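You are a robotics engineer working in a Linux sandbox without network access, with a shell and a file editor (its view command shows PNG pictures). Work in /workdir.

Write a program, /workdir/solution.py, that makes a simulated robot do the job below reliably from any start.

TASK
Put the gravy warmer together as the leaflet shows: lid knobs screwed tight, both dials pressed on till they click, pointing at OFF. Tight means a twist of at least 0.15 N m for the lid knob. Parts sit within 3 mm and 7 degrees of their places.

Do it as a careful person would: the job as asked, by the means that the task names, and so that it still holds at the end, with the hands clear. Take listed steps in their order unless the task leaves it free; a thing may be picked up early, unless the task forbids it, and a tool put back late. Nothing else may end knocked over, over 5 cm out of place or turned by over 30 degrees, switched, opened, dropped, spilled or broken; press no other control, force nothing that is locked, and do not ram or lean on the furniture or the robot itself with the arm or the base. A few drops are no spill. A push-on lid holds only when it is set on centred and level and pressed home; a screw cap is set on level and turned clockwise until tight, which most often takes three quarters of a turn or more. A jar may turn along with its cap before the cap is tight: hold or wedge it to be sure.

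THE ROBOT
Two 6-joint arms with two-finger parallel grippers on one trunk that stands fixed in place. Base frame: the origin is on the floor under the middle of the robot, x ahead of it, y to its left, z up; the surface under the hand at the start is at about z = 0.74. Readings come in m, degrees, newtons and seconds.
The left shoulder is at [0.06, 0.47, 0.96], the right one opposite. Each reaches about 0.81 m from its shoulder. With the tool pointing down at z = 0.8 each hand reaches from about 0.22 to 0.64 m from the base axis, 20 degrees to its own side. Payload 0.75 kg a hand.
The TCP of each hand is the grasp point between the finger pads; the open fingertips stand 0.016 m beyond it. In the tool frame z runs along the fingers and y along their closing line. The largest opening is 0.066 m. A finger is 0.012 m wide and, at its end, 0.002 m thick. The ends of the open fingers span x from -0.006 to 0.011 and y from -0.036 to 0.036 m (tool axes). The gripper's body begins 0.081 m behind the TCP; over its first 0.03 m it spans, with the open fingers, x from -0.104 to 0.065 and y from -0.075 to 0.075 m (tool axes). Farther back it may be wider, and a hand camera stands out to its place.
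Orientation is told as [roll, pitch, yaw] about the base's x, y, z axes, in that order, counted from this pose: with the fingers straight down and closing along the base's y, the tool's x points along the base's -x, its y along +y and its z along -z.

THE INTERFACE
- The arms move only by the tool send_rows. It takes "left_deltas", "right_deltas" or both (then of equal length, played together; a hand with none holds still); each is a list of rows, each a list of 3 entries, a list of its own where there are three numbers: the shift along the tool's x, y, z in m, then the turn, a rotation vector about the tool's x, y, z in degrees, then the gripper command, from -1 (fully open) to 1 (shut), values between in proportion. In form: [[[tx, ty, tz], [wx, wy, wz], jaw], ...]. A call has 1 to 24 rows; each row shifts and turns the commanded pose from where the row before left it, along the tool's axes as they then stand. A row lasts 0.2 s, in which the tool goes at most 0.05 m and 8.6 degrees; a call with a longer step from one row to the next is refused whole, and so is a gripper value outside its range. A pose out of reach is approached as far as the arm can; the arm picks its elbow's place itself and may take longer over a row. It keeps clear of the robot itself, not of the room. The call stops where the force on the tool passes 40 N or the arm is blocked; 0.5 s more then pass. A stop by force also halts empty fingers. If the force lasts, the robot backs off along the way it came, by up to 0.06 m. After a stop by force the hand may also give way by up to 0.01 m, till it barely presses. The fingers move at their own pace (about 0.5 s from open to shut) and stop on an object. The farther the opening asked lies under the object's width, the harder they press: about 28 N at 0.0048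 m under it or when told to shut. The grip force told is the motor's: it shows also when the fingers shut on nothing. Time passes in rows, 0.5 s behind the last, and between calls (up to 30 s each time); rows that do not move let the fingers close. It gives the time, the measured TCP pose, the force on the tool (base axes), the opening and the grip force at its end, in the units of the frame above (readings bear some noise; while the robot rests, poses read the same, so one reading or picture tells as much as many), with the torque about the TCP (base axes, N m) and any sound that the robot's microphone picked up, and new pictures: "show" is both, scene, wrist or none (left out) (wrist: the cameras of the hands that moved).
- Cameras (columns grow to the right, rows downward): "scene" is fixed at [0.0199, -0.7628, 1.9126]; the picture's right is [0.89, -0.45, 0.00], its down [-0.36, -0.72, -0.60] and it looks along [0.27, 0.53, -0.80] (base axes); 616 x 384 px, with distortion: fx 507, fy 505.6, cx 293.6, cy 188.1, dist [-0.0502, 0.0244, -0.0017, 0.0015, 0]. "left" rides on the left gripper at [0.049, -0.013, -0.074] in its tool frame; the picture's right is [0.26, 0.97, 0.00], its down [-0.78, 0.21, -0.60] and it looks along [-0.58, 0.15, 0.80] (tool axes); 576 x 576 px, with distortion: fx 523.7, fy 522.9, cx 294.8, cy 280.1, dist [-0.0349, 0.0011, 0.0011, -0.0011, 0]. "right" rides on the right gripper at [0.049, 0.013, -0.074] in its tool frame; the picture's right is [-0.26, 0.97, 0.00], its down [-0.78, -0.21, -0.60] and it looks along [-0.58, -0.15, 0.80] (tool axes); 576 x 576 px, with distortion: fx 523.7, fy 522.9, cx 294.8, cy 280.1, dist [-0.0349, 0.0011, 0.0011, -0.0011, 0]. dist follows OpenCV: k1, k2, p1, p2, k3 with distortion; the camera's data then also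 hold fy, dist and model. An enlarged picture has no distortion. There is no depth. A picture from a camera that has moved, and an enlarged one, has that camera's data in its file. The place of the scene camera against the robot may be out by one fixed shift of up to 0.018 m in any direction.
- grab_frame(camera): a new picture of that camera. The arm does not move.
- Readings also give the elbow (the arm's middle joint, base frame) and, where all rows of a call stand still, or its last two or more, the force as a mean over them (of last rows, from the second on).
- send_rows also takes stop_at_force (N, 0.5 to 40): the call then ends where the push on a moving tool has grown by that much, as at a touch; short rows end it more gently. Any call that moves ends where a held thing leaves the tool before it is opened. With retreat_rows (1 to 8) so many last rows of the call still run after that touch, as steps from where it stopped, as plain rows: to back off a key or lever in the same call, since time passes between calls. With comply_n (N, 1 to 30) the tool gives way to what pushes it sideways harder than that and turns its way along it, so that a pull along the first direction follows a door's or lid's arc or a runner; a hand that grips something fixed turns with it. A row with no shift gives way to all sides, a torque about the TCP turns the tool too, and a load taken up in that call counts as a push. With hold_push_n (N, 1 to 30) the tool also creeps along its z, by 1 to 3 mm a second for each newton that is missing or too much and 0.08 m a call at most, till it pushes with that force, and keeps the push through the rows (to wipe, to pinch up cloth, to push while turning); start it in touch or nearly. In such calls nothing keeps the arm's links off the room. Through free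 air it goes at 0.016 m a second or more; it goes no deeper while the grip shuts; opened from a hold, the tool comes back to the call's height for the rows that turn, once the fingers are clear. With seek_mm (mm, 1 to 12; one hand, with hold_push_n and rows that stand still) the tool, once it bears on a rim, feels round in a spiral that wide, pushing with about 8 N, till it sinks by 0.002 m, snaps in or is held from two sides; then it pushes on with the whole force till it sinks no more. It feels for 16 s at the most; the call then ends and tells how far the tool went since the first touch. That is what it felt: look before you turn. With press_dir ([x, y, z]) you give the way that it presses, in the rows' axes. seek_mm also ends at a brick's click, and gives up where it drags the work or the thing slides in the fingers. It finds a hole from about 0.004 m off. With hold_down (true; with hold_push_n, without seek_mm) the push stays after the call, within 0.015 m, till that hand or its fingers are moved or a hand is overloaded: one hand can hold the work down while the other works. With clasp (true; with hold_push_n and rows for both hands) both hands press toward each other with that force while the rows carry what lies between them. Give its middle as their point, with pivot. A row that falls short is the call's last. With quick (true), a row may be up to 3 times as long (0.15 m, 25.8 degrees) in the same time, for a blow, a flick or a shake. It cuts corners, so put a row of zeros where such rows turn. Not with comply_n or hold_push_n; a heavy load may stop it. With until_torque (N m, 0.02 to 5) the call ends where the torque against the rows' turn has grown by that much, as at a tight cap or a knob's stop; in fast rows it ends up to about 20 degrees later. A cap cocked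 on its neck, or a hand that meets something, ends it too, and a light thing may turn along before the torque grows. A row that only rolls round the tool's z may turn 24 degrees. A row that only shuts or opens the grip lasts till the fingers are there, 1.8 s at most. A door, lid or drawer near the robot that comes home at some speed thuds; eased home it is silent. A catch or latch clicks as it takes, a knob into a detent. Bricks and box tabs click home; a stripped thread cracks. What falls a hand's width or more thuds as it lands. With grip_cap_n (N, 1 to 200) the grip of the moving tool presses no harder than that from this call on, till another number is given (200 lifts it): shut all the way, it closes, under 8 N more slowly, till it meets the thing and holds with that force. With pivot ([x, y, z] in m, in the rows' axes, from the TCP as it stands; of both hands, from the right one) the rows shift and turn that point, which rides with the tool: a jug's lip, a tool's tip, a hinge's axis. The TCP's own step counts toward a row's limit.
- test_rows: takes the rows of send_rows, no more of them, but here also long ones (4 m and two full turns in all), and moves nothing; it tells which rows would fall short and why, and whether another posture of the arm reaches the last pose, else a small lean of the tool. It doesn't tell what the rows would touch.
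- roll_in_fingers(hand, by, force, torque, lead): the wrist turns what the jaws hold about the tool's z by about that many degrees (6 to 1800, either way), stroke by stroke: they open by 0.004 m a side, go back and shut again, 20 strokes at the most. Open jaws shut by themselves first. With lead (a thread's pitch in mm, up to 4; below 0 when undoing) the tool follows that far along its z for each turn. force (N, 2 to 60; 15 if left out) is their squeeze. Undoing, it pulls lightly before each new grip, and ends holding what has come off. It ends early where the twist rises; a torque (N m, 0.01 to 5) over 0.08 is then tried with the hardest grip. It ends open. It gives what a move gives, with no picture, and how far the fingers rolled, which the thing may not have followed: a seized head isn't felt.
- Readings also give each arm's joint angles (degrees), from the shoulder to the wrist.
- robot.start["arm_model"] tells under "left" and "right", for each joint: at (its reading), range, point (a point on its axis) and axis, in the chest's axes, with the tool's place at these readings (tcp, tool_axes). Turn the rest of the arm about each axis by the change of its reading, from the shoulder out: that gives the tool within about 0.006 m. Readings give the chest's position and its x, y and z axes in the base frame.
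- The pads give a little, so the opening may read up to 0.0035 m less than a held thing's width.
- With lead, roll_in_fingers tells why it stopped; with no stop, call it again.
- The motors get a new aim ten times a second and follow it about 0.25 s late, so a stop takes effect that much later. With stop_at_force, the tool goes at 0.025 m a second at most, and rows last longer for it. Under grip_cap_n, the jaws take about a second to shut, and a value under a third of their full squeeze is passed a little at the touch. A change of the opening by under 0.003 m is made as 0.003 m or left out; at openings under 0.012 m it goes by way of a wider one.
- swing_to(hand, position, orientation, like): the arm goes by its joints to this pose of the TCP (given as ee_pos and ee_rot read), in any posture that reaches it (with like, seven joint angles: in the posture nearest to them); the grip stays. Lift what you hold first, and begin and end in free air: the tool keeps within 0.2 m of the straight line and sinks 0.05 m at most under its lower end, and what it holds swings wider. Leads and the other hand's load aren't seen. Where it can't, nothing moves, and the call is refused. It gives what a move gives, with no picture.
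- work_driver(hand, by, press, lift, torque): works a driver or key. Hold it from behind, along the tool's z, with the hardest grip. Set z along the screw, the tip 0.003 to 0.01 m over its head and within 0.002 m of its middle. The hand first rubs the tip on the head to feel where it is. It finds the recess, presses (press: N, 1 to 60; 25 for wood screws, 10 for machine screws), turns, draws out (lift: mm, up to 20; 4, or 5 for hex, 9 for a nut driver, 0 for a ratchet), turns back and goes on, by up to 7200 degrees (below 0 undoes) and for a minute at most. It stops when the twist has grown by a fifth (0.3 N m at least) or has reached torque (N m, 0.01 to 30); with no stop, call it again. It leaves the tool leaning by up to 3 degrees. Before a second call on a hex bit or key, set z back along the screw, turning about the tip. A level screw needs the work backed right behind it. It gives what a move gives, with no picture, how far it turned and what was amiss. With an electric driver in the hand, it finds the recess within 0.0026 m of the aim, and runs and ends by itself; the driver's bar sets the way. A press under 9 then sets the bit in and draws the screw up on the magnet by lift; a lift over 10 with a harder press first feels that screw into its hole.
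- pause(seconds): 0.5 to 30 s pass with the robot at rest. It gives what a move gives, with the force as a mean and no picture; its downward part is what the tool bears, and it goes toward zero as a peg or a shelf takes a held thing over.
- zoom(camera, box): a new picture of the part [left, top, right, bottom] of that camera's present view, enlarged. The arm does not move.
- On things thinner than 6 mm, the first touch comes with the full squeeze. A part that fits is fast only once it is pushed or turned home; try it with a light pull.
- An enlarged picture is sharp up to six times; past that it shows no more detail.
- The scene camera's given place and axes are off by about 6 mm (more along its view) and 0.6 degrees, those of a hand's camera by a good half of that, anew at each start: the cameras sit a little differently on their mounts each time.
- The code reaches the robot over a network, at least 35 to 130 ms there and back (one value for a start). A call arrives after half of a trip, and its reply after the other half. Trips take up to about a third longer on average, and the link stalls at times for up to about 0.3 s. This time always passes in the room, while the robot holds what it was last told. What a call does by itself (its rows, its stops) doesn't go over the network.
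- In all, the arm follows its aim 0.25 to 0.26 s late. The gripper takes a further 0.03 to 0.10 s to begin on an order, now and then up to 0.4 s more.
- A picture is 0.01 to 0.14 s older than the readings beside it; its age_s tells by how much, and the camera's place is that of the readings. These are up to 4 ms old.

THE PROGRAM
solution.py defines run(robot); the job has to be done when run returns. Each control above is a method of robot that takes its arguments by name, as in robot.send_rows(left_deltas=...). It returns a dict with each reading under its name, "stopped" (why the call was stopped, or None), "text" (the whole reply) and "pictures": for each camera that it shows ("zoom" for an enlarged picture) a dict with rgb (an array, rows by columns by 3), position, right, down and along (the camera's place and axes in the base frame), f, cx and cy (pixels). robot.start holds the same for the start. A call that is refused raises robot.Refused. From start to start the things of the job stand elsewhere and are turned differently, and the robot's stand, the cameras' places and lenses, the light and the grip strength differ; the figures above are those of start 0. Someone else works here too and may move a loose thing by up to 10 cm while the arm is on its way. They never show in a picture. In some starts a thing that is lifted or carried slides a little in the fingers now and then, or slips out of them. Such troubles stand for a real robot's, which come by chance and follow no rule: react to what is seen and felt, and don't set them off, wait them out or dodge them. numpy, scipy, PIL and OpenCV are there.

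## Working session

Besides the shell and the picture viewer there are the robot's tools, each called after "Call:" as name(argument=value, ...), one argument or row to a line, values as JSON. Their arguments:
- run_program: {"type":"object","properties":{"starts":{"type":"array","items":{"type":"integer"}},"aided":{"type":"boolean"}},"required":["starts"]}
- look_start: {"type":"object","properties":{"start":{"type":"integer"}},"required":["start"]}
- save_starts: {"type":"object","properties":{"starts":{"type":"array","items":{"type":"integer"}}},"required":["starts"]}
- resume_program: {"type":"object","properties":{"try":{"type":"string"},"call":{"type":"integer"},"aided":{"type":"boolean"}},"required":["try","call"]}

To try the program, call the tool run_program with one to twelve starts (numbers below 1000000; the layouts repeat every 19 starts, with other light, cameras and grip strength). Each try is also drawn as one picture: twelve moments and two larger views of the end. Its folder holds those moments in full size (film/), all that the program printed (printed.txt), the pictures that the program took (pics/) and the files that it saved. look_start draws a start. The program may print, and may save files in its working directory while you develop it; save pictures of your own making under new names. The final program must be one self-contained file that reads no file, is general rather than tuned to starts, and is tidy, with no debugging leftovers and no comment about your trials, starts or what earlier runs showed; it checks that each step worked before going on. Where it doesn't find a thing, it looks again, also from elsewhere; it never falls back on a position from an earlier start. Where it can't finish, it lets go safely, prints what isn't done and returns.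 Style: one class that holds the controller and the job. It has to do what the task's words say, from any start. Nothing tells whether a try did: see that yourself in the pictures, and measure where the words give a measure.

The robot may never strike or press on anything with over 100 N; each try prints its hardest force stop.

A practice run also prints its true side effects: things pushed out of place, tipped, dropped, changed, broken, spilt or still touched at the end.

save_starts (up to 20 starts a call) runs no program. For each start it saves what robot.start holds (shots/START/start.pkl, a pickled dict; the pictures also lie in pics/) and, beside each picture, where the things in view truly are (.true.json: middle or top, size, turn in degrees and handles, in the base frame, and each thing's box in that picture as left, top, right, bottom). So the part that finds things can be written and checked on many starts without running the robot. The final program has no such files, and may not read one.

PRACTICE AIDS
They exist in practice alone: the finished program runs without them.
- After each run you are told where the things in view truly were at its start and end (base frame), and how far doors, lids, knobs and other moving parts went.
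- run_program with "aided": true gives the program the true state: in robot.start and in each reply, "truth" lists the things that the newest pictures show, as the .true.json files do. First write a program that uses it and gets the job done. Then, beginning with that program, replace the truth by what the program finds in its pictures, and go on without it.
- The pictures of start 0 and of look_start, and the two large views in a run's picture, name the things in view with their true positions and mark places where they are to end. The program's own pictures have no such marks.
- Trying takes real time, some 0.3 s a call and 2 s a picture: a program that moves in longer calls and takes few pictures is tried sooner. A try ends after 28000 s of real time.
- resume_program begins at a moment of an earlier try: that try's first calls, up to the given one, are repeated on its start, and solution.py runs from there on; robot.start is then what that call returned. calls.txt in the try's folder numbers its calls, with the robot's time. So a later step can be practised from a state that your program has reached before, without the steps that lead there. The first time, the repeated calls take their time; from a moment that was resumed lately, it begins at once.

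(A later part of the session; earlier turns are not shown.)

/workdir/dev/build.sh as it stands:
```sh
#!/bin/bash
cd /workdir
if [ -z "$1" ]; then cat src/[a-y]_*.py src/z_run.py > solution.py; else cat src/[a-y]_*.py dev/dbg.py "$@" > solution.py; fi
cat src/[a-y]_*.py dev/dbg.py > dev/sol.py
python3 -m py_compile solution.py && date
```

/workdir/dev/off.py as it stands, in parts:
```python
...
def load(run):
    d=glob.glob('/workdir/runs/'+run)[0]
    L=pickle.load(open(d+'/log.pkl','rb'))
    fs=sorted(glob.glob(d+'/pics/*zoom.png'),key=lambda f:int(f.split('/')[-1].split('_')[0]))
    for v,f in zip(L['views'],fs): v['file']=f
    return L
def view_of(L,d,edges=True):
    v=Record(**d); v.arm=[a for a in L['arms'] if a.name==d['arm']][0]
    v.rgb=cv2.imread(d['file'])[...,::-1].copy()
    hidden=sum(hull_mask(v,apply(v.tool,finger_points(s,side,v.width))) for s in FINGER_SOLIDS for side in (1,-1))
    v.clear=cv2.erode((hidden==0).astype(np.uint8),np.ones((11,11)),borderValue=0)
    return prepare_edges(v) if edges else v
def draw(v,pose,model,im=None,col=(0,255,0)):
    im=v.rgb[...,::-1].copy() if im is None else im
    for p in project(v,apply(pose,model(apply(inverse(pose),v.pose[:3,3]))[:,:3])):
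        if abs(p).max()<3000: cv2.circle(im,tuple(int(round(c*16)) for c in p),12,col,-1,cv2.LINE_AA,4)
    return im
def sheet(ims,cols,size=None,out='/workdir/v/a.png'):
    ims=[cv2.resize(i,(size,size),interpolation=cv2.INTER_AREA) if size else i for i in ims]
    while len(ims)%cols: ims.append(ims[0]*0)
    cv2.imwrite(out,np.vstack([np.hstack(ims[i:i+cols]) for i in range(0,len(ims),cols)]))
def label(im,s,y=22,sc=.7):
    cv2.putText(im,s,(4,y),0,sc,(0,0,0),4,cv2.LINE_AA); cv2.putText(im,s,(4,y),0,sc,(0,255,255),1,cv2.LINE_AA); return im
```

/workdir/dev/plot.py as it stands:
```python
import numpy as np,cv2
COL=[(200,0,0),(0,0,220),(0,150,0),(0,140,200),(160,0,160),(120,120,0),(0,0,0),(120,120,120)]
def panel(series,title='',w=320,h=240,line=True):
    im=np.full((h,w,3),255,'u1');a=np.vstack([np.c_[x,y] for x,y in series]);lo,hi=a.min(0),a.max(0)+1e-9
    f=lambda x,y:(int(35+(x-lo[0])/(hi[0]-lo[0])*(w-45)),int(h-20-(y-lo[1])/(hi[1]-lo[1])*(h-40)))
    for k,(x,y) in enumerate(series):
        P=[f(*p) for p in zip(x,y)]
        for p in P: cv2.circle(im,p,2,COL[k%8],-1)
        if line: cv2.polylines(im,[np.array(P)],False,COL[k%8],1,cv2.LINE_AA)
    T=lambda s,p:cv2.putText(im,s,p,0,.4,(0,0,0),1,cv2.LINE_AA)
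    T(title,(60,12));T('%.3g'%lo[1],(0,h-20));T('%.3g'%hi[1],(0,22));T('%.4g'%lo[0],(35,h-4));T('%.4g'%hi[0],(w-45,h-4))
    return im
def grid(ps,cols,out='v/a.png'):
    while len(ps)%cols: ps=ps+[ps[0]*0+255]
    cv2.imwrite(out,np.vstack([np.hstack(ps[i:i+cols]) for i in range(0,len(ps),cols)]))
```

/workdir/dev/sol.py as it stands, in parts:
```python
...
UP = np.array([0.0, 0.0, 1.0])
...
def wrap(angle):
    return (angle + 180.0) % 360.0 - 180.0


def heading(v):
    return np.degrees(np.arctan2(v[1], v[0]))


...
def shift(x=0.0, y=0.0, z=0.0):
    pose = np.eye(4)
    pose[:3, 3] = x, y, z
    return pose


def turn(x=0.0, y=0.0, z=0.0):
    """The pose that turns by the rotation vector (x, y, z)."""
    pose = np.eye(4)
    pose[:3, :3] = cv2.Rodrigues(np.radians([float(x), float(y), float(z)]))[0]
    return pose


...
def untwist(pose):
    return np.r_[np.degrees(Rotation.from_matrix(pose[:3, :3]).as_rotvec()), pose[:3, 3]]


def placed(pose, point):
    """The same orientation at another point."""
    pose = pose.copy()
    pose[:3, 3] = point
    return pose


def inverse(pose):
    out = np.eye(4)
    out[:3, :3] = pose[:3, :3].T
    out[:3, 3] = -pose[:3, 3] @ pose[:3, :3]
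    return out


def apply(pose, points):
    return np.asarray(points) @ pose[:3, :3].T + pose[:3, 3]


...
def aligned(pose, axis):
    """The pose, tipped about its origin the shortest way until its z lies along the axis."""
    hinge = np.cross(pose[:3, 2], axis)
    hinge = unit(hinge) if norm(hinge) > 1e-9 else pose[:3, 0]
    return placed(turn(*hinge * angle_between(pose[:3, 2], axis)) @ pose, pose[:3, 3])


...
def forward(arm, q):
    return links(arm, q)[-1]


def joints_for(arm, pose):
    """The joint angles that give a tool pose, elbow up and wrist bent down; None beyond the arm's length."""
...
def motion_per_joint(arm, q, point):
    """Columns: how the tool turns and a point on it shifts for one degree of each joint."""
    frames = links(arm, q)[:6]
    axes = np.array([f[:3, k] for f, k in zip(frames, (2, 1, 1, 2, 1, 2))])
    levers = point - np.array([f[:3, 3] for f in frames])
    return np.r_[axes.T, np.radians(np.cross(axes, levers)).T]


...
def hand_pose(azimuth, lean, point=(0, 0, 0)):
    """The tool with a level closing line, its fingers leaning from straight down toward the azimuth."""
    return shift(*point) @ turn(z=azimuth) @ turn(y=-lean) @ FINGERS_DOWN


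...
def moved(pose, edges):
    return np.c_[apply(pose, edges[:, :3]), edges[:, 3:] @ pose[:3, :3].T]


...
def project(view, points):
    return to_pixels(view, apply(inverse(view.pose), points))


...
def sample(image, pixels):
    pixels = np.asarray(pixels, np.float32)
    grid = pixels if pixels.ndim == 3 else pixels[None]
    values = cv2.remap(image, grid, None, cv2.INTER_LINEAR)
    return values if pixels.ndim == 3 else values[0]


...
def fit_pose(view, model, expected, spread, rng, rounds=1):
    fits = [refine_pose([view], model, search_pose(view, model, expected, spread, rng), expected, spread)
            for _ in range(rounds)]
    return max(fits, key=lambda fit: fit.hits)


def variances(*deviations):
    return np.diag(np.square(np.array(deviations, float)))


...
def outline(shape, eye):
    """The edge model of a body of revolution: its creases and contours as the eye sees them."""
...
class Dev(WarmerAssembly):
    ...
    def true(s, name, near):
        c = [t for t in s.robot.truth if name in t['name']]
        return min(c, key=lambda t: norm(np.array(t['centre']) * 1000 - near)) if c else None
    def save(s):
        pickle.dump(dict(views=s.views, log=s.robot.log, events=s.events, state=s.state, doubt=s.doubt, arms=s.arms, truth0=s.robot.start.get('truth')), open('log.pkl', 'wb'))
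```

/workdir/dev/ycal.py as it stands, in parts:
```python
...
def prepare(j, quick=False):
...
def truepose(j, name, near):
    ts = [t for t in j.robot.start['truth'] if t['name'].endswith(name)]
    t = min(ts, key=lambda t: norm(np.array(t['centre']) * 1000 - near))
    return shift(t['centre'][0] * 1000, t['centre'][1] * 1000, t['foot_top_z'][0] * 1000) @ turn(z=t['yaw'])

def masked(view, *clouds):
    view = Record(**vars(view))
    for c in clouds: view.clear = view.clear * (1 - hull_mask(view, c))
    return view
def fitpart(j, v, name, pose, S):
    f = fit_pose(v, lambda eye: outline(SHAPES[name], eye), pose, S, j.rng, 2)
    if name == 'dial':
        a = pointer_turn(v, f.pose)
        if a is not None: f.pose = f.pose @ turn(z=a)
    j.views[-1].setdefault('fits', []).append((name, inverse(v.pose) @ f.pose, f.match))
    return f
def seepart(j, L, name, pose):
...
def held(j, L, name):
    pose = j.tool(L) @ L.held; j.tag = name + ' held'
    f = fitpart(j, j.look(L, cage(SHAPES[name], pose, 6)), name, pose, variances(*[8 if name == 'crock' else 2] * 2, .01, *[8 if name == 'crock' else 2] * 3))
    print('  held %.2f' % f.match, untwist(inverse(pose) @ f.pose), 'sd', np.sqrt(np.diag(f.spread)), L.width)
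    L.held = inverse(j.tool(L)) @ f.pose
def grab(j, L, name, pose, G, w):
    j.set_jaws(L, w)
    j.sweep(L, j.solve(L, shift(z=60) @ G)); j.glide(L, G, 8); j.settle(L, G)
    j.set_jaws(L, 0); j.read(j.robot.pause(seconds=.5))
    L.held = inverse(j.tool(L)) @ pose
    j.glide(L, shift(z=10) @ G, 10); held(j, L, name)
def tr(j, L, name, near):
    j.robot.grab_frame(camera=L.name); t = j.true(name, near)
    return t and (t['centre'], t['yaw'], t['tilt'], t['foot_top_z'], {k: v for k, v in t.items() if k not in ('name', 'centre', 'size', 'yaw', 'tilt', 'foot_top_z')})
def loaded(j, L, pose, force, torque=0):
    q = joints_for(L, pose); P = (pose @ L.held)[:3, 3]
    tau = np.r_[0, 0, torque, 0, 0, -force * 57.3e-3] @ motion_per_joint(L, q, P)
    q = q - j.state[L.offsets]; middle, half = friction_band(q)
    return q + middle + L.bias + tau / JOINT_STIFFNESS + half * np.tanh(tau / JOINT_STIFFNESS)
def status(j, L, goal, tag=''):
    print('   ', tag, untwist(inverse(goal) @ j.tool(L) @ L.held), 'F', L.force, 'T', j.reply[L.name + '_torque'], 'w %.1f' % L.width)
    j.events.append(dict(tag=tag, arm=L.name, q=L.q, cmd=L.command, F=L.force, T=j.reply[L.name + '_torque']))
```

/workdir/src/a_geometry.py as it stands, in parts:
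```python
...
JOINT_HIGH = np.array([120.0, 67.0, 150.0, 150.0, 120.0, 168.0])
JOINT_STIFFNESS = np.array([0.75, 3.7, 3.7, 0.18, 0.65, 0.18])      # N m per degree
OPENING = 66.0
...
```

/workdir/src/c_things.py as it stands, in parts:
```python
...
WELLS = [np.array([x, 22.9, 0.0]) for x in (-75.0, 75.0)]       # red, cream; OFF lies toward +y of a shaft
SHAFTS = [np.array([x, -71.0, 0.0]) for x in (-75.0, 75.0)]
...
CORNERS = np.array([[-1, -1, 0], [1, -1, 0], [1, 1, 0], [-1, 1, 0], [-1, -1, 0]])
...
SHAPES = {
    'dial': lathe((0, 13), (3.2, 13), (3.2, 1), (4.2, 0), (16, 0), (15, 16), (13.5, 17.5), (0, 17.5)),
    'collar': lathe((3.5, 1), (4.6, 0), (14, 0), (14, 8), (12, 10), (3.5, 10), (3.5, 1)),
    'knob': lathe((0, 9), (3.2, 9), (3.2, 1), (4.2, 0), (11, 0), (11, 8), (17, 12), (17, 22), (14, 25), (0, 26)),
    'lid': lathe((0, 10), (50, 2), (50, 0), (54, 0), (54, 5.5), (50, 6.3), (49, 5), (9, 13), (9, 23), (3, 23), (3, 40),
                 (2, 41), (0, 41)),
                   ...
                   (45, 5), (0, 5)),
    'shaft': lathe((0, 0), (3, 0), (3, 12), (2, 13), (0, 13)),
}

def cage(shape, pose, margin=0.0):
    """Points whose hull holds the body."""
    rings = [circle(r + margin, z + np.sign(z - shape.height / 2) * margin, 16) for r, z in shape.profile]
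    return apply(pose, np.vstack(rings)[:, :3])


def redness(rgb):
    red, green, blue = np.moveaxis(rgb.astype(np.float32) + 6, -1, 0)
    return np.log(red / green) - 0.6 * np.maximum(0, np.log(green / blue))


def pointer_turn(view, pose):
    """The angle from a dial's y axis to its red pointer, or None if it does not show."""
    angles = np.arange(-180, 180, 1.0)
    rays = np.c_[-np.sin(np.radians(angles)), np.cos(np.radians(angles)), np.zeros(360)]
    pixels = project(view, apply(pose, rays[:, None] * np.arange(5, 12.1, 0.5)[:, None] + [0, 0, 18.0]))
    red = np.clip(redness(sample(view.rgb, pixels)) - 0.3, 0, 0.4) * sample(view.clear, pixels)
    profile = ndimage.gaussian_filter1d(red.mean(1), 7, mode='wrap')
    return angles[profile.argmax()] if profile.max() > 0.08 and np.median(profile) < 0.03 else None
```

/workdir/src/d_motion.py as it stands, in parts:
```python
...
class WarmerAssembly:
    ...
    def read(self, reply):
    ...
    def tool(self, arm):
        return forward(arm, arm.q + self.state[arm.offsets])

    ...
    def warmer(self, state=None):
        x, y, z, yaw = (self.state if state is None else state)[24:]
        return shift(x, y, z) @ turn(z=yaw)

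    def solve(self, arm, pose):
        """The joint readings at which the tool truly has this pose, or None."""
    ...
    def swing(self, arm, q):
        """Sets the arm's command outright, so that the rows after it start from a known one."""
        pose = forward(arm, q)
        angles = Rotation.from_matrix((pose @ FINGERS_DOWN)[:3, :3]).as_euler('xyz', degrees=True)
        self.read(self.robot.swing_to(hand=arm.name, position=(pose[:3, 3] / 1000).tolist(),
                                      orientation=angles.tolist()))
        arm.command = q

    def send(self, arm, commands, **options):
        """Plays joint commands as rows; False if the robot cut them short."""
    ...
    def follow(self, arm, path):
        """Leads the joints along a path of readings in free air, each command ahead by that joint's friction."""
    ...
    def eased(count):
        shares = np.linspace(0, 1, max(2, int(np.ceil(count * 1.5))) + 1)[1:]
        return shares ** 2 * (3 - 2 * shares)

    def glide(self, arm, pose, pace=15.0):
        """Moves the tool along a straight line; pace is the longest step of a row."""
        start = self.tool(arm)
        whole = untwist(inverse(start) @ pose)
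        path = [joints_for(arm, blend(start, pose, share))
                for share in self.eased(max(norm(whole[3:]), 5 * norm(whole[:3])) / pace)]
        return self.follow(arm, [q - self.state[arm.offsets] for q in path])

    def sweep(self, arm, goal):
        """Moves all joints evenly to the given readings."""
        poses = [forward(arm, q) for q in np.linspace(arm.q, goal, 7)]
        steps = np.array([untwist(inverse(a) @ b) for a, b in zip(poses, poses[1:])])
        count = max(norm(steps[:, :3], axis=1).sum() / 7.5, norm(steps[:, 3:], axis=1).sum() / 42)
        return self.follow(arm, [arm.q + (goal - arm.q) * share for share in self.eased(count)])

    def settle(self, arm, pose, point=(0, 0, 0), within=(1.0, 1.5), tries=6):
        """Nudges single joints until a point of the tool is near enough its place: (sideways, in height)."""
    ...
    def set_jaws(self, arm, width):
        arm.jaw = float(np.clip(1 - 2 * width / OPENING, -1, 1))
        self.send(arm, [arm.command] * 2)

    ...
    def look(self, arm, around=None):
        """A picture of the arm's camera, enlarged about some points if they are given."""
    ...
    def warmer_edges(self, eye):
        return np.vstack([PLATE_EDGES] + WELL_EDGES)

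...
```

Call:
run_program(
  starts=[1,11],
  aided=true,
)

```text
start 1: the program ran to its end; ended at 176 s after 114 calls; force stops 1, the hardest at 43 N; side effects: none; picture: runs/011_start1/film.png
truly, at the start (base frame, m): gravy warmer middle [0.467, 0.042, 0.786], turned -92.0 degrees; red crock middle [0.646, 0.386, 0.786], turned -10.0 degrees; crock lid middle [0.39, 0.286, 0.772], turned -89.0 degrees; knob collar middle [0.541, 0.404, 0.757], turned -89.0 degrees; cream crock middle [0.549, -0.257, 0.79], turned -93.0 degrees; crock lid middle [0.357, -0.298, 0.772], turned -159.0 degrees; knob collar middle [0.602, -0.384, 0.757], turned -111.0 degrees; lid knob middle [0.486, 0.412, 0.765], turned 71.0 degrees; heat dial middle [0.328, 0.417, 0.761], turned 134.0 degrees; lid knob middle [0.494, -0.409, 0.765], turned -83.0 degrees; heat dial middle [0.465, -0.467, 0.749], turned -40.0 degrees; left crock board middle [0.468, 0.325, 0.746], turned -89.0 degrees; right crock board middle [0.485, -0.331, 0.746], turned -83.0 degrees
truly, at the end (base frame, m): gravy warmer middle [0.463, 0.005, 0.786], turned -82.0 degrees; red crock middle [0.646, 0.386, 0.786], turned -10.0 degrees; crock lid middle [0.39, 0.286, 0.772], turned -89.0 degrees; knob collar middle [0.541, 0.404, 0.757], turned -89.0 degrees; cream crock middle [0.549, -0.257, 0.79], turned -93.0 degrees; crock lid middle [0.357, -0.298, 0.772], turned -159.0 degrees; knob collar middle [0.602, -0.384, 0.757], turned -111.0 degrees; lid knob middle [0.486, 0.412, 0.765], turned 71.0 degrees; heat dial middle [0.382, 0.068, 0.831], turned -87.0 degrees; lid knob middle [0.494, -0.409, 0.765], turned -83.0 degrees; heat dial middle [0.399, -0.03, 0.831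], turned -92.0 degrees; left crock board middle [0.468, 0.325, 0.746], turned -89.0 degrees; blue napkin middle [0.496, -0.59, 0.759], its own corners [[0.532, -0.484, 0.741], [0.586, -0.597, 0.741], [0.408, -0.671, 0.742], [0.48, -0.6, 0.784]], 24% lying open; right crock board middle [0.485, -0.331, 0.746], turned -83.0 degrees
 row 2 (left hand): the force on the tool passed its limit at 43 N (the readings are from after the stop); the commanded pose is now the measured one []
    F30 [ 3.63  3.61 -3.36 -5.17  2.95 -7.32] F [ 3.2 -4.5 -1.2] T [0.58, 0.34, -0.13] w 30.0
([0.4, 0.12, 0.831], -97.0, 0, [0.823, 0.84], {})
  held 0.89 [-3.17 -3.61  3.    4.47 -2.65  7.74] sd [0.07 0.07 0.01 0.05 0.03 0.04] 30.0
    F0 [-0.79 -3.37  1.65 20.32 -3.83 10.59] F [  4.6  -0.7 -23.4] T [0.43, 0.25, -0.1] w 30.0
CUT stopped in row 4 (left hand): the arm was blocked; the commanded pose is now the measured one []
    turned [-2.17 -6.1   4.94 38.42 -8.99 14.65] F [1.2 1.3 2.7] T [0.07, -0.04, -0.03] w 9.6
([0.382, 0.068, 0.831], -87.0, 0, [0.823, 0.84], {})
([0.382, 0.068, 0.831], -87.0, 0, [0.823, 0.84], {})
dial 0.89 [ 465.45 -472.61  737.33] yaw -40.0
grasp 85 20
  held 0.88 [-0.16  0.05 -3.   -1.   -0.94 -0.15] sd [0.06 0.07 0.01 0.03 0.04 0.04] 29.4
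  held 0.79 [-0.31  0.34 -3.   -0.67  0.65  0.01] sd [0.06 0.07 0.01 0.03 0.04 0.04] 28.8
  target 0.05 [-0.09 -0.09 -0.06  1.17 -0.4  -0.93]
  target 0.00 [ 0. -0. -0.  0.  0.  0.]
True
    hover [-0.79  0.74  0.2   0.32  0.37 17.37] F [-6.1 -9.1  0.3] T [0.15, -0.12, 0.04] w 28.8
    z8 [-0.27 -0.2  -0.36  1.47  2.37  6.48] F [ 0.6 -0.1  3.2] T [-0.22, 0.21, -0.06] w 28.8
    z1 [-0.31 -0.34 -0.33  2.14  2.79  1.63] F [-1.2 -1.6  3.9] T [-0.23, 0.18, -0.04] w 28.8
([0.397, -0.033, 0.832], -92.0, 1, [0.823, 0.841], {})
    F4 [-0.48 -0.05 -0.3   0.97  2.06  1.37] F [3.  3.6 4.8] T [-0.24, 0.07, 0.0] w 28.8
    F8 [-0.65 -0.2  -0.49  1.71  1.59  0.06] F [ 7.6  7.7 11.3] T [-0.1, -0.07, 0.03] w 28.8
    F12 [-0.59 -0.29 -0.21  1.82  1.52 -0.05] F [ 8.1  8.7 15.8] T [0.2, -0.45, 0.15] w 28.8
    F16 [-0.97 -0.4  -0.39  2.7   0.28 -0.87] F [ 9.4 11.3 22. ] T [-0.05, -0.28, 0.17] w 28.8
    F20 [-1.99 -0.84 -0.83  6.02 -3.28 -4.94] F [ 4.5  6.  21.2] T [0.23, -0.42, 0.16] w 28.8
    F25 [-2.06 -0.94 -0.83  6.29 -3.69 -5.23] F [11.3 12.6 27.7] T [0.03, -0.29, 0.07] w 28.8
    F30 [-2.31 -1.24 -0.58  8.05 -5.01 -7.15] F [ 7.9  9.8 32.7] T [0.14, -0.62, 0.13] w 28.5
([0.391, -0.038, 0.831], -95.0, 0, [0.822, 0.839], {})
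  held 0.81 [ 2.33  1.55 -3.   -1.47  1.72  7.12] sd [0.07 0.07 0.01 0.03 0.05 0.04] 28.5
    F0 [ 0.03  0.37 -0.05  0.16  2.68  9.89] F [-3.8 -4.9 -0.4] T [-0.04, 0.1, -0.03] w 28.5
    F-4 [ 0.7   0.88 -0.08 -2.32  5.15 12.02] F [-1.5 -3.2 -5.7] T [-0.07, 0.14, -0.04] w 28.5
([0.399, -0.03, 0.831], -92.0, 0, [0.822, 0.839], {})
171

start 11: the program ran to its end; ended at 185 s after 118 calls; force stops 2, the hardest at 45 N; side effects: none; picture: runs/011_start11/film.png
truly, at the start (base frame, m): gravy warmer middle [0.555, 0.023, 0.786], turned -91.0 degrees; red crock middle [0.594, 0.293, 0.79], turned -92.0 degrees; crock lid middle [0.425, 0.312, 0.772], turned 102.0 degrees; knob collar middle [0.617, 0.418, 0.757], turned 73.0 degrees; cream crock middle [0.602, -0.215, 0.79], turned 10.0 degrees; crock lid middle [0.396, -0.238, 0.772], turned -94.0 degrees; knob collar middle [0.575, -0.464, 0.745], turned -139.0 degrees; lid knob middle [0.537, 0.398, 0.765], turned 0.0 degrees; heat dial middle [0.46, 0.407, 0.761], turned 75.0 degrees; lid knob middle [0.518, -0.417, 0.753], turned 85.0 degrees; heat dial middle [0.41, -0.354, 0.761], turned 41.0 degrees; right crock board middle [0.53, -0.285, 0.746], turned -90.0 degrees; left crock board middle [0.52, 0.334, 0.746], turned -92.0 degrees; blue napkin middle [0.546, -0.59, 0.759], its own corners [[0.582, -0.485, 0.741], [0.636, -0.597, 0.741], [0.457, -0.671, 0.742], [0.53, -0.6, 0.784]], 24% lying open
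truly, at the end (base frame, m): gravy warmer middle [0.556, 0.022, 0.786], turned -90.0 degrees; red crock middle [0.594, 0.293, 0.79], turned -92.0 degrees; crock lid middle [0.425, 0.312, 0.772], turned 102.0 degrees; knob collar middle [0.617, 0.418, 0.757], turned 73.0 degrees; cream crock middle [0.602, -0.215, 0.79], turned 10.0 degrees; crock lid middle [0.396, -0.238, 0.772], turned -94.0 degrees; knob collar middle [0.575, -0.464, 0.745], turned -139.0 degrees; heat dial middle [0.598, 0.131, 0.785], turned 70.0 degrees; lid knob middle [0.518, -0.417, 0.753], turned 85.0 degrees; heat dial middle [0.596, -0.061, 0.779], turned -42.0 degrees; blue napkin middle [0.546, -0.59, 0.759], its own corners [[0.582, -0.485, 0.741], [0.636, -0.597, 0.741], [0.457, -0.671, 0.742], [0.53, -0.6, 0.784]], 24% lying open; left crock board middle [0.52, 0.334, 0.746], turned -92.0 degrees; right crock board middle [0.53, -0.285, 0.746], turned -90.0 degrees
 F [ 4.9 -6.1  5.9] T [-0.23, 0.58, 0.01] w 28.5
([0.486, 0.1, 0.831], -88.0, 0, [0.822, 0.84], {})
  held 0.84 [-3.69 -5.31  7.99  6.77  0.3   5.93] sd [0.07 0.06 0.01 0.05 0.03 0.04] 28.5
   #67 heard pop
    F0 [ 5.36 -6.07  1.48 23.84 11.84 58.08] F [ 0.8  0.6 -5.7] T [0.18, 0.17, -0.16] w 28.5
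    turned [ 10.56 -14.74  17.51  40.97  21.17 134.46] F [10.6 -6.6 -2.1] T [-0.05, 0.03, 0.02] w 28.5
([0.504, 0.06, 0.965], -75.0, 15, [0.951, 0.979], {})
   #70 heard thud
([0.598, 0.131, 0.785], 70.0, 89, [0.764, 0.806], {})
dial 0.90 [ 414.59 -356.34  751.72] yaw 42.0
grasp 135 30
  held 0.88 [-0.4  -0.45  2.   -0.02  0.41 -0.92] sd [0.05 0.06 0.01 0.02 0.05 0.03] 28.9
  held 0.74 [-0.07  0.12 -2.   -0.03 -0.16  0.03] sd [0.07 0.07 0.01 0.02 0.05 0.03] 28.9
  target 0.94 [-0.34 -0.4   0.04  3.56 -0.7   1.48]
  target 0.54 [-0.01 -0.01 -0.   -0.12 -0.05  0.19]
False
    hover [-0.34 -0.25 -0.18  0.75 -0.18 16.9 ] F [ 2.2  3.3 -0.9] T [-0.13, 0.12, -0.12] w 28.9
    z8 [-0.26 -0.13  0.12  0.39 -0.38  9.16] F [0.7 1.8 4. ] T [-0.19, 0.15, -0.12] w 28.9
    z1 [ 0.01  0.19  0.3  -0.68  0.45  1.26] F [2.  3.3 3.8] T [-0.19, 0.12, -0.14] w 28.9
([0.485, -0.053, 0.833], -90.0, 0, [0.824, 0.841], {})
    F4 [-0.59  0.68 -0.29 -0.55 -0.02  1.02] F [4.5 3.1 5.2] T [0.18, -0.31, 0.18] w 28.9
    F8 [-1.21  1.49 -0.97 -0.55 -0.23  0.84] F [10.1  6.  12.8] T [0.07, -0.33, 0.05] w 28.9
    F12 [-1.76  2.2  -1.43 -0.47 -0.88  0.75] F [16.4 13.7 16.3] T [-0.1, -0.31, -0.07] w 28.9
   #106 heard snap
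    F16 [-2.58  3.   -2.13 -0.35 -1.66 -0.28] F [24.  20.8 19.3] T [-0.01, -0.34, 0.06] w 28.9
    F20 [-3.14  3.49 -2.58 -0.54 -2.5  -1.  ] F [22.4 16.6 26.6] T [0.14, -0.47, 0.11] w 28.9
    F25 [ -5.49   4.06  -3.37  -1.2  -10.81  -6.48] F [19.5 11.6 26.9] T [0.45, -0.47, 0.32] w 28.5
   #109 heard pop
CUT stopped in row 3 (right hand): the force on the tool passed its limit at 45 N (the readings are from after the stop); the commanded pose is now the measured one []
    F30 [-5.28  4.14 -3.48 -0.85 -9.78 -5.31] F [-1.4 -1.5  1. ] T [0.18, -0.08, 0.09] w 28.5
([0.483, -0.054, 0.833], -91.0, 3, [0.823, 0.843], {})
  held 0.82 [ 6.83 -1.88  5.99 -0.27  7.92  7.56] sd [0.07 0.08 0.01 0.03 0.05 0.04] 28.5
    F0 [  8.71   5.43   2.61 -14.3   27.6   78.37] F [-0.7 -0.6 -6.6] T [0.27, -0.02, 0.09] w 28.1
    F-4 [ 11.05   6.04   2.76 -12.96  32.91 100.28] F [ 0.2  0.  -4.1] T [-0.02, 0.1, -0.08] w 28.1
   #114 heard thud
([0.596, -0.061, 0.779], -42.0, 180, [0.77, 0.787], {})
183
```

```bash
cd /workdir; head -22 runs/011_start1/printed.txt; head -24 runs/011_start11/printed.txt
```

```text
[1.   0.76 0.88 0.9  0.84 0.92 0.89]
[1.   0.83 0.94 0.9  0.88 0.98 0.9 ]
warmer [474.42  38.66 820.25 -92.59] offset [ -3.    -7.56 -34.25]
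dial 0.85 [336.17 415.65 750.92] yaw 133.0
grasp 110 20
  held 0.89 [ 0.44 -0.15  2.    1.57 -1.06 -0.57] sd [0.07 0.06 0.01 0.05 0.03 0.04] 30.599999999999998
  held 0.89 [-0.01  0.22  3.   -0.1   0.02 -0.  ] sd [0.07 0.06 0.01 0.05 0.02 0.04] 30.599999999999998
  target 1.00 [-0.19  0.03  0.1   0.02 -1.43  0.  ]
  target 0.77 [-0.01  0.    0.    0.48 -0.08 -0.42]
True
    hover [-0.05 -0.05 -0.15  0.29 -0.23 15.78] F [ 3.5 -3.4  3.2] T [-0.01, 0.04, 0.0] w 30.6
    z8 [-0.28  0.28 -0.11 -0.36 -0.91  7.02] F [ 0.2 -0.2  4.7] T [0.18, 0.21, -0.1] w 30.6
    z1 [ 0.    0.12 -0.17 -0.48 -0.46  1.32] F [0.8 0.1 3.3] T [0.15, 0.13, -0.11] w 30.6
([0.4, 0.12, 0.833], -96.0, 0, [0.824, 0.841], {})
    F4 [ 0.14  0.16 -0.28 -0.7  -0.09  1.03] F [-3.5  0.   8.3] T [-0.28, -0.23, 0.2] w 30.6
    F8 [ 1.05  0.96 -1.32 -1.02  0.02  0.87] F [-3.4 -2.2 13.8] T [-0.31, -0.08, 0.08] w 30.6
    F12 [ 1.44  1.35 -1.78 -1.26 -0.03  0.28] F [  4.3 -10.4  19.8] T [-0.14, 0.3, -0.01] w 30.3
   #61 heard snap
    F16 [ 2.21  1.98 -2.51 -1.47  0.32 -1.27] F [  4.6 -13.4  21.1] T [-0.25, 0.22, -0.01] w 30.6
    F20 [ 3.11  3.08 -3.32 -5.25  2.68 -6.99] F [  9.  -18.4  20.9] T [0.02, 0.45, -0.07] w 30.6
    F25 [ 3.35  3.35 -3.31 -5.47  2.97 -7.1 ] F [  6.7 -20.6  31.9] T [-0.15, 0.54, 0.04] w 30.0
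CUT stopped in row 2 (left hand): the force on the tool passed its limit at 43 N (the readings are from after the stop); the commanded pose is now the measured one []
[0.97 0.9  0.91 0.9  0.94 0.94 0.93]
[0.99 0.77 0.72 0.83 0.81 0.77 0.86]
warmer [565.94  20.52 820.33 -90.71] offset [ -2.34 -10.97 -34.33]
dial 0.90 [469.24 406.29 750.49] yaw 75.0
grasp 90 30
  held 0.91 [ 0.4   0.01 14.    0.77 -1.65 -0.2 ] sd [0.06 0.05 0.01 0.05 0.02 0.03] 30.0
  held 0.83 [-0.4   0.15 -7.    0.36 -0.06  0.06] sd [0.07 0.06 0.01 0.04 0.02 0.03] 29.6
  target 0.88 [-0.09  0.04  0.12 -0.78 -1.09  0.14]
  target 0.54 [ 0.06 -0.01  0.    0.46  0.11 -0.29]
True
    hover [ 0.73 -0.21 -0.01  0.43  0.14 15.86] F [ 2.3 -1.3  4.5] T [0.13, 0.18, -0.09] w 29.6
    z8 [ 0.12  0.08 -0.17  0.51 -0.49  7.01] F [-6.9  5.1  2.7] T [0.13, 0.14, -0.14] w 29.6
    z1 [ 0.2  -0.19  0.1   0.3  -0.59  0.96] F [-1.3  1.   5.9] T [-0.02, 0.11, -0.04] w 29.6
([0.485, 0.1, 0.832], -92.0, 0, [0.824, 0.841], {})
    F4 [ 0.73  0.53 -0.64  0.06 -0.59  1.05] F [-6.4  1.6  4.5] T [-0.33, -0.16, 0.17] w 29.6
    F8 [ 1.25  1.14 -1.25 -0.44 -0.55  0.82] F [ 3.6 -4.7 12.3] T [-0.25, 0.11, 0.02] w 29.3
    F12 [ 1.68  1.83 -1.87 -2.04 -0.43 -0.17] F [ 2.1 -7.2 17.7] T [-0.5, -0.27, 0.22] w 28.9
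   #61 heard snap
    F16 [ 2.4   2.47 -2.61 -2.31 -0.39 -0.98] F [ 15.3 -18.9  23.3] T [-0.42, 0.32, -0.11] w 28.9
    F20 [ 3.2   3.47 -3.58 -3.55 -0.55 -1.99] F [ 14.1 -20.2  22.5] T [-0.56, 0.02, 0.1] w 28.9
CUT stopped in row 3 (left hand): the force on the tool passed its limit at 40 N (the readings are from after the stop); the commanded pose is now the measured one []
    F25 [ 3.83  4.87 -4.31 -6.9  -0.09 -5.66] F [ 3.7 -3.6 -3.3] T [0.17, 0.43, -0.12] w 28.5
    F30 [ 4.07  5.52 -4.19 -7.09 -0.09 -5.6 ] F [ 4.9 -6.1  5.9] T [-0.23, 0.58, 0.01] w 28.5
([0.486, 0.1, 0.831], -88.0, 0, [0.822, 0.84], {})
```

```bash
cd /workdir/dev; cat > t7.py <<'E'
from off import *
from plot import *
S=[[] for k in range(6)]
for r in sys.argv[1:]:
    L=load(r)
    for arm in L['arms']:
        ev=[e for e in L['events'] if e['arm']==arm.name][:8]
        X=[];Y=[]
        for e in ev:
            J=motion_per_joint(arm,e['q'],forward(arm,e['q'])[:3,3])
            Y.append(-np.r_[e['T'],e['F']*57.3e-3]@J); X.append(e['cmd']-e['q'])
        X=np.array(X);Y=np.array(Y); print(ev[0]['q'])
        for k in range(6): S[k].append((X[:,k],Y[:,k]))
grid([panel(S[k],'j%d k=%s'%(k,np.round([np.polyfit(*s,1)[0] for s in S[k]],2))) for k in range(6)],3,'../v/a.png')
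E
python3 t7.py 011_start1 011_start11
```

```text
[-36.62  32.69  82.97 -23.41  66.49  95.7 ]
[54.02 32.4  82.91 -4.79 45.01 16.7 ]
[-33.59  36.51  79.27 -28.2   49.57  67.5 ]
[ 53.64  41.22  69.84 -32.28  51.32  64.2 ]
```

View /workdir/v/a.png

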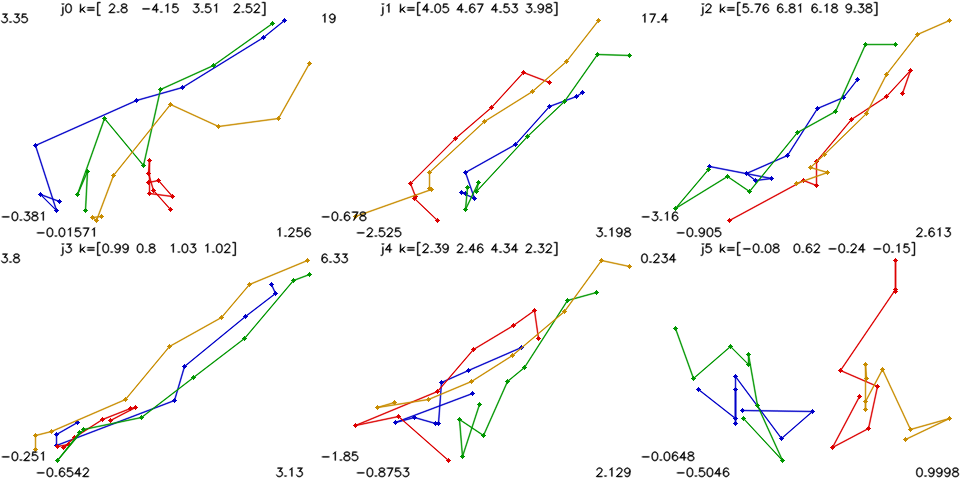

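```bash
cd /workdir; sed -i 's/np.array(\[0.75, 3.7, 3.7, 0.18, 0.65, 0.18\])      #/np.array([2.8, 4.3, 6.3, 1.0, 2.4, 1.0])      #/' src/a_geometry.py; cd dev; cat > show.py <<'E'
from off import *
def show(run,pick,cols=5,size=380):
    L=load(run); ims=[]
    for d in L['views']:
        if pick(d):
            v=view_of(L,d,False); im=v.rgb[...,::-1].copy()
            im[cv2.morphologyEx(v.clear,cv2.MORPH_GRADIENT,np.ones((2,2)))>0]=(255,0,255)
            for name,pose,m in d.get('fits',[]): draw(v,v.pose@pose,lambda e:outline(SHAPES[name],e),im)
            ims.append(label(im[::-1,::-1].copy(),'%d %s %s'%(d['n'],d['tag'],' '.join('%.2f'%f[2] for f in d.get('fits',[])))))
    return ims
if __name__=='__main__':
    ims=[]
    for r in sys.argv[4:]: ims+=show(r,lambda d:eval(sys.argv[1],dict(n=d['n'],tag=d['tag'],d=d)))
    sheet(ims,int(sys.argv[2]),int(sys.argv[3]))
E
python3 show.py "'dial' in tag or 'shaft' in tag" 5 330 011_start11
```

```text
(no output)
```

View /workdir/v/a.png

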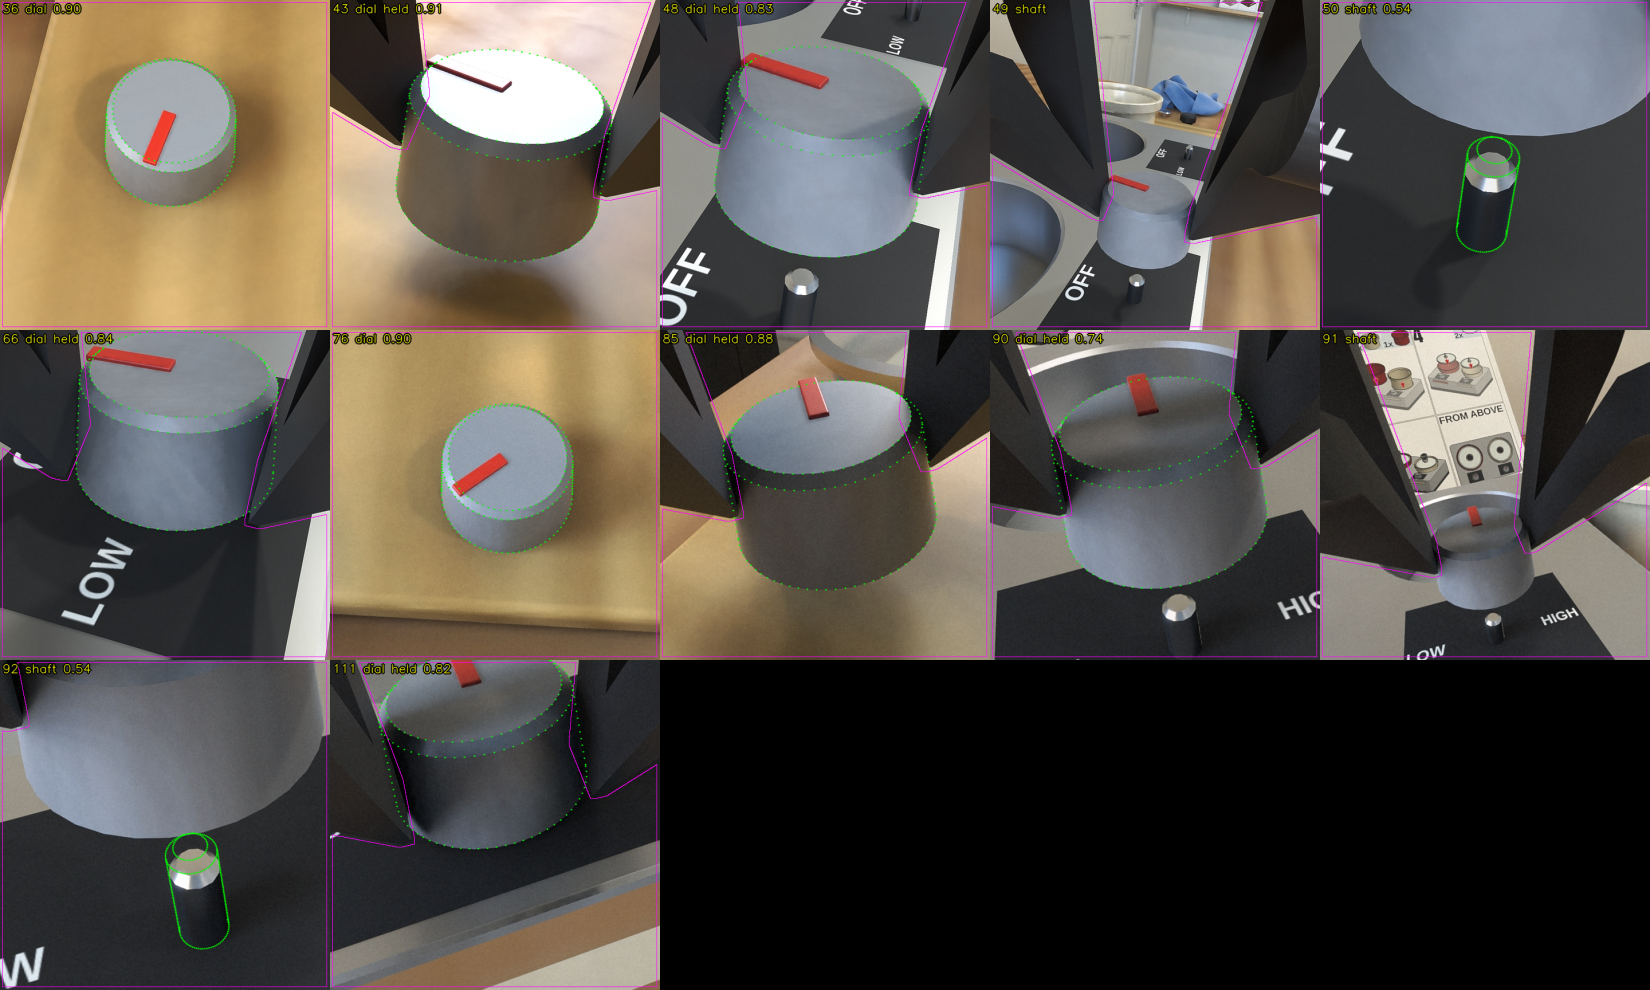

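```bash
cd /workdir; python3 - <<'E'
s=open('src/c_things.py').read()
s=s.replace("(3, 12), (2, 13), (0, 13)),\n}","(3, 10), (2, 11), (0, 11)),\n}")
i=s.index('def pointer_turn')
s=s[:i]+'''def pointer_turn(view, pose):
    """The angle from a dial's y axis to its red pointer, or None if it does not show in full."""
    angles, radii = np.arange(-180, 180, 0.5), np.arange(5, 12.1, 0.5)
    rays = np.c_[-np.sin(np.radians(angles)), np.cos(np.radians(angles)), 0 * angles]
    pixels = project(view, apply(pose, rays[:, None] * radii[:, None] + [0, 0, 17.85]))
    red, clear = redness(sample(view.rgb, pixels)), sample(view.clear, pixels) > 0
    red = (red - np.median(red)) * clear
    profile = ndimage.gaussian_filter1d(red.mean(1), 8, mode='wrap')
    off = wrap(angles - angles[profile.argmax()])[:, None]
    aside = np.radians(abs(off)) * radii
    bar = (red > 0.5 * profile.max()) & (aside < 4)
    width = np.radians(bar.sum(0) / 2) * radii
    whole = (width > 2.3) & (width < 5.5) & (clear | (aside > 3)).all(0)
    if profile.max() < 0.25 or whole.sum() < 5:
        return None
    return angles[profile.argmax()] + np.median((bar * off).sum(0)[whole] / bar.sum(0)[whole])


'''
open('src/c_things.py','w').write(s)
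E
cat >> dev/ycal.py <<'E'
def hover(j, L, name, pose, goal, h, w, z, lean, y=0):
    az = heading(pose[:3, 3] - L.shoulder)
    for da in (0, -20, 20, -40, 40):
        G = hand_pose(az + da, lean, pose[:3, 3] + [0, 0, h]) @ shift(-2.1, y, -12)
        if j.solve(L, G) is not None: break
    grab(j, L, name, pose, G, w)
    j.glide(L, shift(z=130) @ G)
    if name == 'crock': held(j, L, name)
    T = aligned(j.tool(L) @ L.held, UP)
    goal = placed(turn(z=heading(goal[:3, 3] - L.shoulder) - az - da) @ T, goal[:3, 3])
    j.sweep(L, j.solve(L, shift(z=z + 30) @ goal @ inverse(L.held)))
    j.glide(L, shift(z=z) @ goal @ inverse(L.held))
    held(j, L, name)
    return goal
def arc(j, L, P, most=70):
    az = heading(P - L.shoulder); best = []
    for lean in range(0, 56, 5):
        a = 0
        while a < most and all(j.solve(L, hand_pose(az + s * (a + 5), lean, P + [0, 0, z]) @ shift(-2.1, 0, -12)) is not None for s in (1, -1) for z in (0, 15)): a += 5
        best.append((a, -lean))
    a, lean = max(best)
    return az, a, -lean
def around(j, L, P, lean, a0, a1, step=4):
    return [hand_pose(a0 + (a1 - a0) * s, lean, P) @ shift(-2.1, 0, -12) for s in j.eased(abs(a1 - a0) / step)]
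def free(j, L, poses):
    return j.follow(L, [joints_for(L, p) - j.state[L.offsets] for p in poses])
def leave(j, L, w):
    j.set_jaws(L, w); j.glide(L, shift(z=30) @ j.tool(L) @ shift(z=-30)); j.set_jaws(L, 66)
def do_dial(j, L, k, lean):
    pose = seepart(j, L, 'dial', truepose(j, 'dial', L.shoulder))
    goal = hover(j, L, 'dial', pose, j.warmer() @ shift(*SHAFTS[k]), 12, 50, 35, lean)
    W = j.warmer() @ shift(*SHAFTS[k]); j.tag = 'shaft'
    v = masked(j.look(L, apply(W, CORNERS * 45)), cage(SHAPES['dial'], j.tool(L) @ L.held, 1))
    f = fit_pose(v, lambda eye: moved(shift(*-SHAFTS[k]), j.warmer_edges(eye)), W, variances(.3, .3, .3, 1.5, 1.5, 1.5), j.rng)
    goal = placed(goal, f.pose[:3, 3]); H = lambda z: shift(z=z) @ goal @ inverse(L.held)
    j.glide(L, H(16), 5); j.settle(L, H(15), L.held[:3, 3], (.7, 1.5)); j.glide(L, H(3), 3); status(j, L, goal, 'z3')
    j.set_jaws(L, 45); print(tr(j, L, 'dial', goal[:3, 3]))
    P = goal[:3, 3] + [0, 0, 15]; az, a, lean = arc(j, L, P); print('arc', a, lean)
    need = wrap(j.state[27] - heading(goal[:3, 0])); n = int(abs(need) / (2 * a)) + 1; now = az
    j.glide(L, hand_pose(az, lean, P) @ shift(-2.1, 0, -12))
    for i in range(n):
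        path = around(j, L, P, lean, now, az - need / n / 2); free(j, L, path); j.settle(L, path[-1]); j.set_jaws(L, 0)
        now = az + need / n / 2; path = around(j, L, P, lean, az - need / n / 2, now); free(j, L, path)
        print('  stroke', round(need / n), untwist(inverse(path[-1]) @ j.tool(L)), L.force); j.set_jaws(L, 45); print(tr(j, L, 'dial', goal[:3, 3]))
    leave(j, L, 45); j.set_jaws(L, 8)
    top = shift(*goal[:3, 3] + [0, 0, 21]); L.held = shift(6, 0, 16.1) @ inverse(hand_pose(az, lean)); H = lambda z: shift(z=z) @ top @ inverse(L.held)
    j.glide(L, H(20)); j.glide(L, H(4), 5); j.settle(L, H(4)); j.glide(L, H(-1), 3); status(j, L, top, 'touch')
    if j.state[24] > 550:
        for F in (10, 20, 28):
            j.read(j.robot.send_rows(**{L.name + '_deltas': [[[0, 0, 0], [0, 0, 0], L.jaw]] * 12}, hold_push_n=F, press_dir=(-j.tool(L)[2, :3]).tolist())); status(j, L, top, 'hp%d' % F)
        print(j.reply['text'][:900]); j.swing(L, j.solve(L, H(30)))
    else:
        for F in (5, 10, 15, 20, 25, 30):
            j.send(L, np.linspace(L.command, loaded(j, L, H(-1), F), 4)[1:]); status(j, L, top, 'F%d' % F)
        j.glide(L, H(30))
    j.set_jaws(L, 66); print(tr(j, L, 'dial', goal[:3, 3])); j.glide(L, H(80) @ shift(z=-50))
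def do_stack(j, L, k, lean, names):
    well = j.warmer() @ shift(*WELLS[k])
    for name, h, w, z, y, base in (('crock', 56, 40, 66, 54, -53), ('lid', 19, 40, 25, 0, 14), ('collar', 7.5, 45, 35, 0, 37), ('knob', 19, 55, 25, 0, 47)):
        if name not in names: continue
        pose = seepart(j, L, name, truepose(j, name, L.shoulder))
        goal = hover(j, L, name, pose, well @ shift(z=base), h, w, z, lean, y)
        if name in ('collar', 'knob'):
            j.tag = 'stud'
            v = masked(j.look(L, cage(SHAPES['lid'], lid, 3)), cage(SHAPES[name], j.tool(L) @ L.held, 1))
            f = fitpart(j, v, 'lid', lid, variances(.5, .5, .01, 2, 2, 1.5)); print('  stud %.2f' % f.match, untwist(inverse(lid) @ f.pose))
            goal = placed(goal, apply(f.pose, [0, 0, 23 if name == 'collar' else 33]))
        H = lambda z: shift(z=z) @ goal @ inverse(L.held)
        z -= 6 if name == 'crock' else 13
        j.glide(L, H(z + 1), 5); j.settle(L, H(z), L.held[:3, 3], (.7, 1.5)); status(j, L, goal, 'hover'); print(tr(j, L, name if name != 'knob' else 'lid knob', goal[:3, 3]))
        for s in (.6, .3, 0):
            j.glide(L, H(z * s), 4); status(j, L, goal, 'z%d' % (z * s))
        if name == 'knob': return goal
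        leave(j, L, w); j.glide(L, shift(z=30) @ j.tool(L) @ shift(z=-30))
        lid = seepart(j, L, name, goal); print('  rel', apply(inverse(well), lid[:3, 3]), tr(j, L, name, goal[:3, 3] + [0, 0, SHAPES[name].height / 2]))
E
cat > dev/y4.py <<'E'
def run(robot):
    j = Dev(robot); t0 = time.time()
    try:
        prepare(j, True); L = j.arms[0]
        do_dial(j, L, 0, 25)
        goal = do_stack(j, L, 0, 30, ('crock', 'lid', 'collar', 'knob'))
        def rep():
            j.robot.grab_frame(camera='left'); print('     ', [(t['yaw'], t['tilt'], t['foot_top_z'][0]) for t in (j.true(n, goal[:3, 3]) for n in ('lid knob', 'collar', 'crock lid', 'red crock')) if t])
        rep()
        P = apply(j.tool(L), [2.1, 0, 12]); P[:2] = goal[:2, 3]; az = heading(P - L.shoulder); now = az; a = 35
        for i in range(14):
            path = around(j, L, P - [0, 0, 1], 30, now, az - a); j.send(L, [loaded(j, L, p, 5) for p in path]); status(j, L, goal, 'turn'); rep()
            j.send(L, [loaded(j, L, path[-1], 0)]); j.set_jaws(L, 50)
            now = az + a; path = around(j, L, P, 30, az - a, now, 7); free(j, L, path); j.settle(L, path[-1]); j.set_jaws(L, 0)
        leave(j, L, 50)
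        print(round(time.time() - t0))
    finally:
        j.save()
E
dev/build.sh dev/ycal.py dev/y4.py
```

```text
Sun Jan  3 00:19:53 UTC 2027
```

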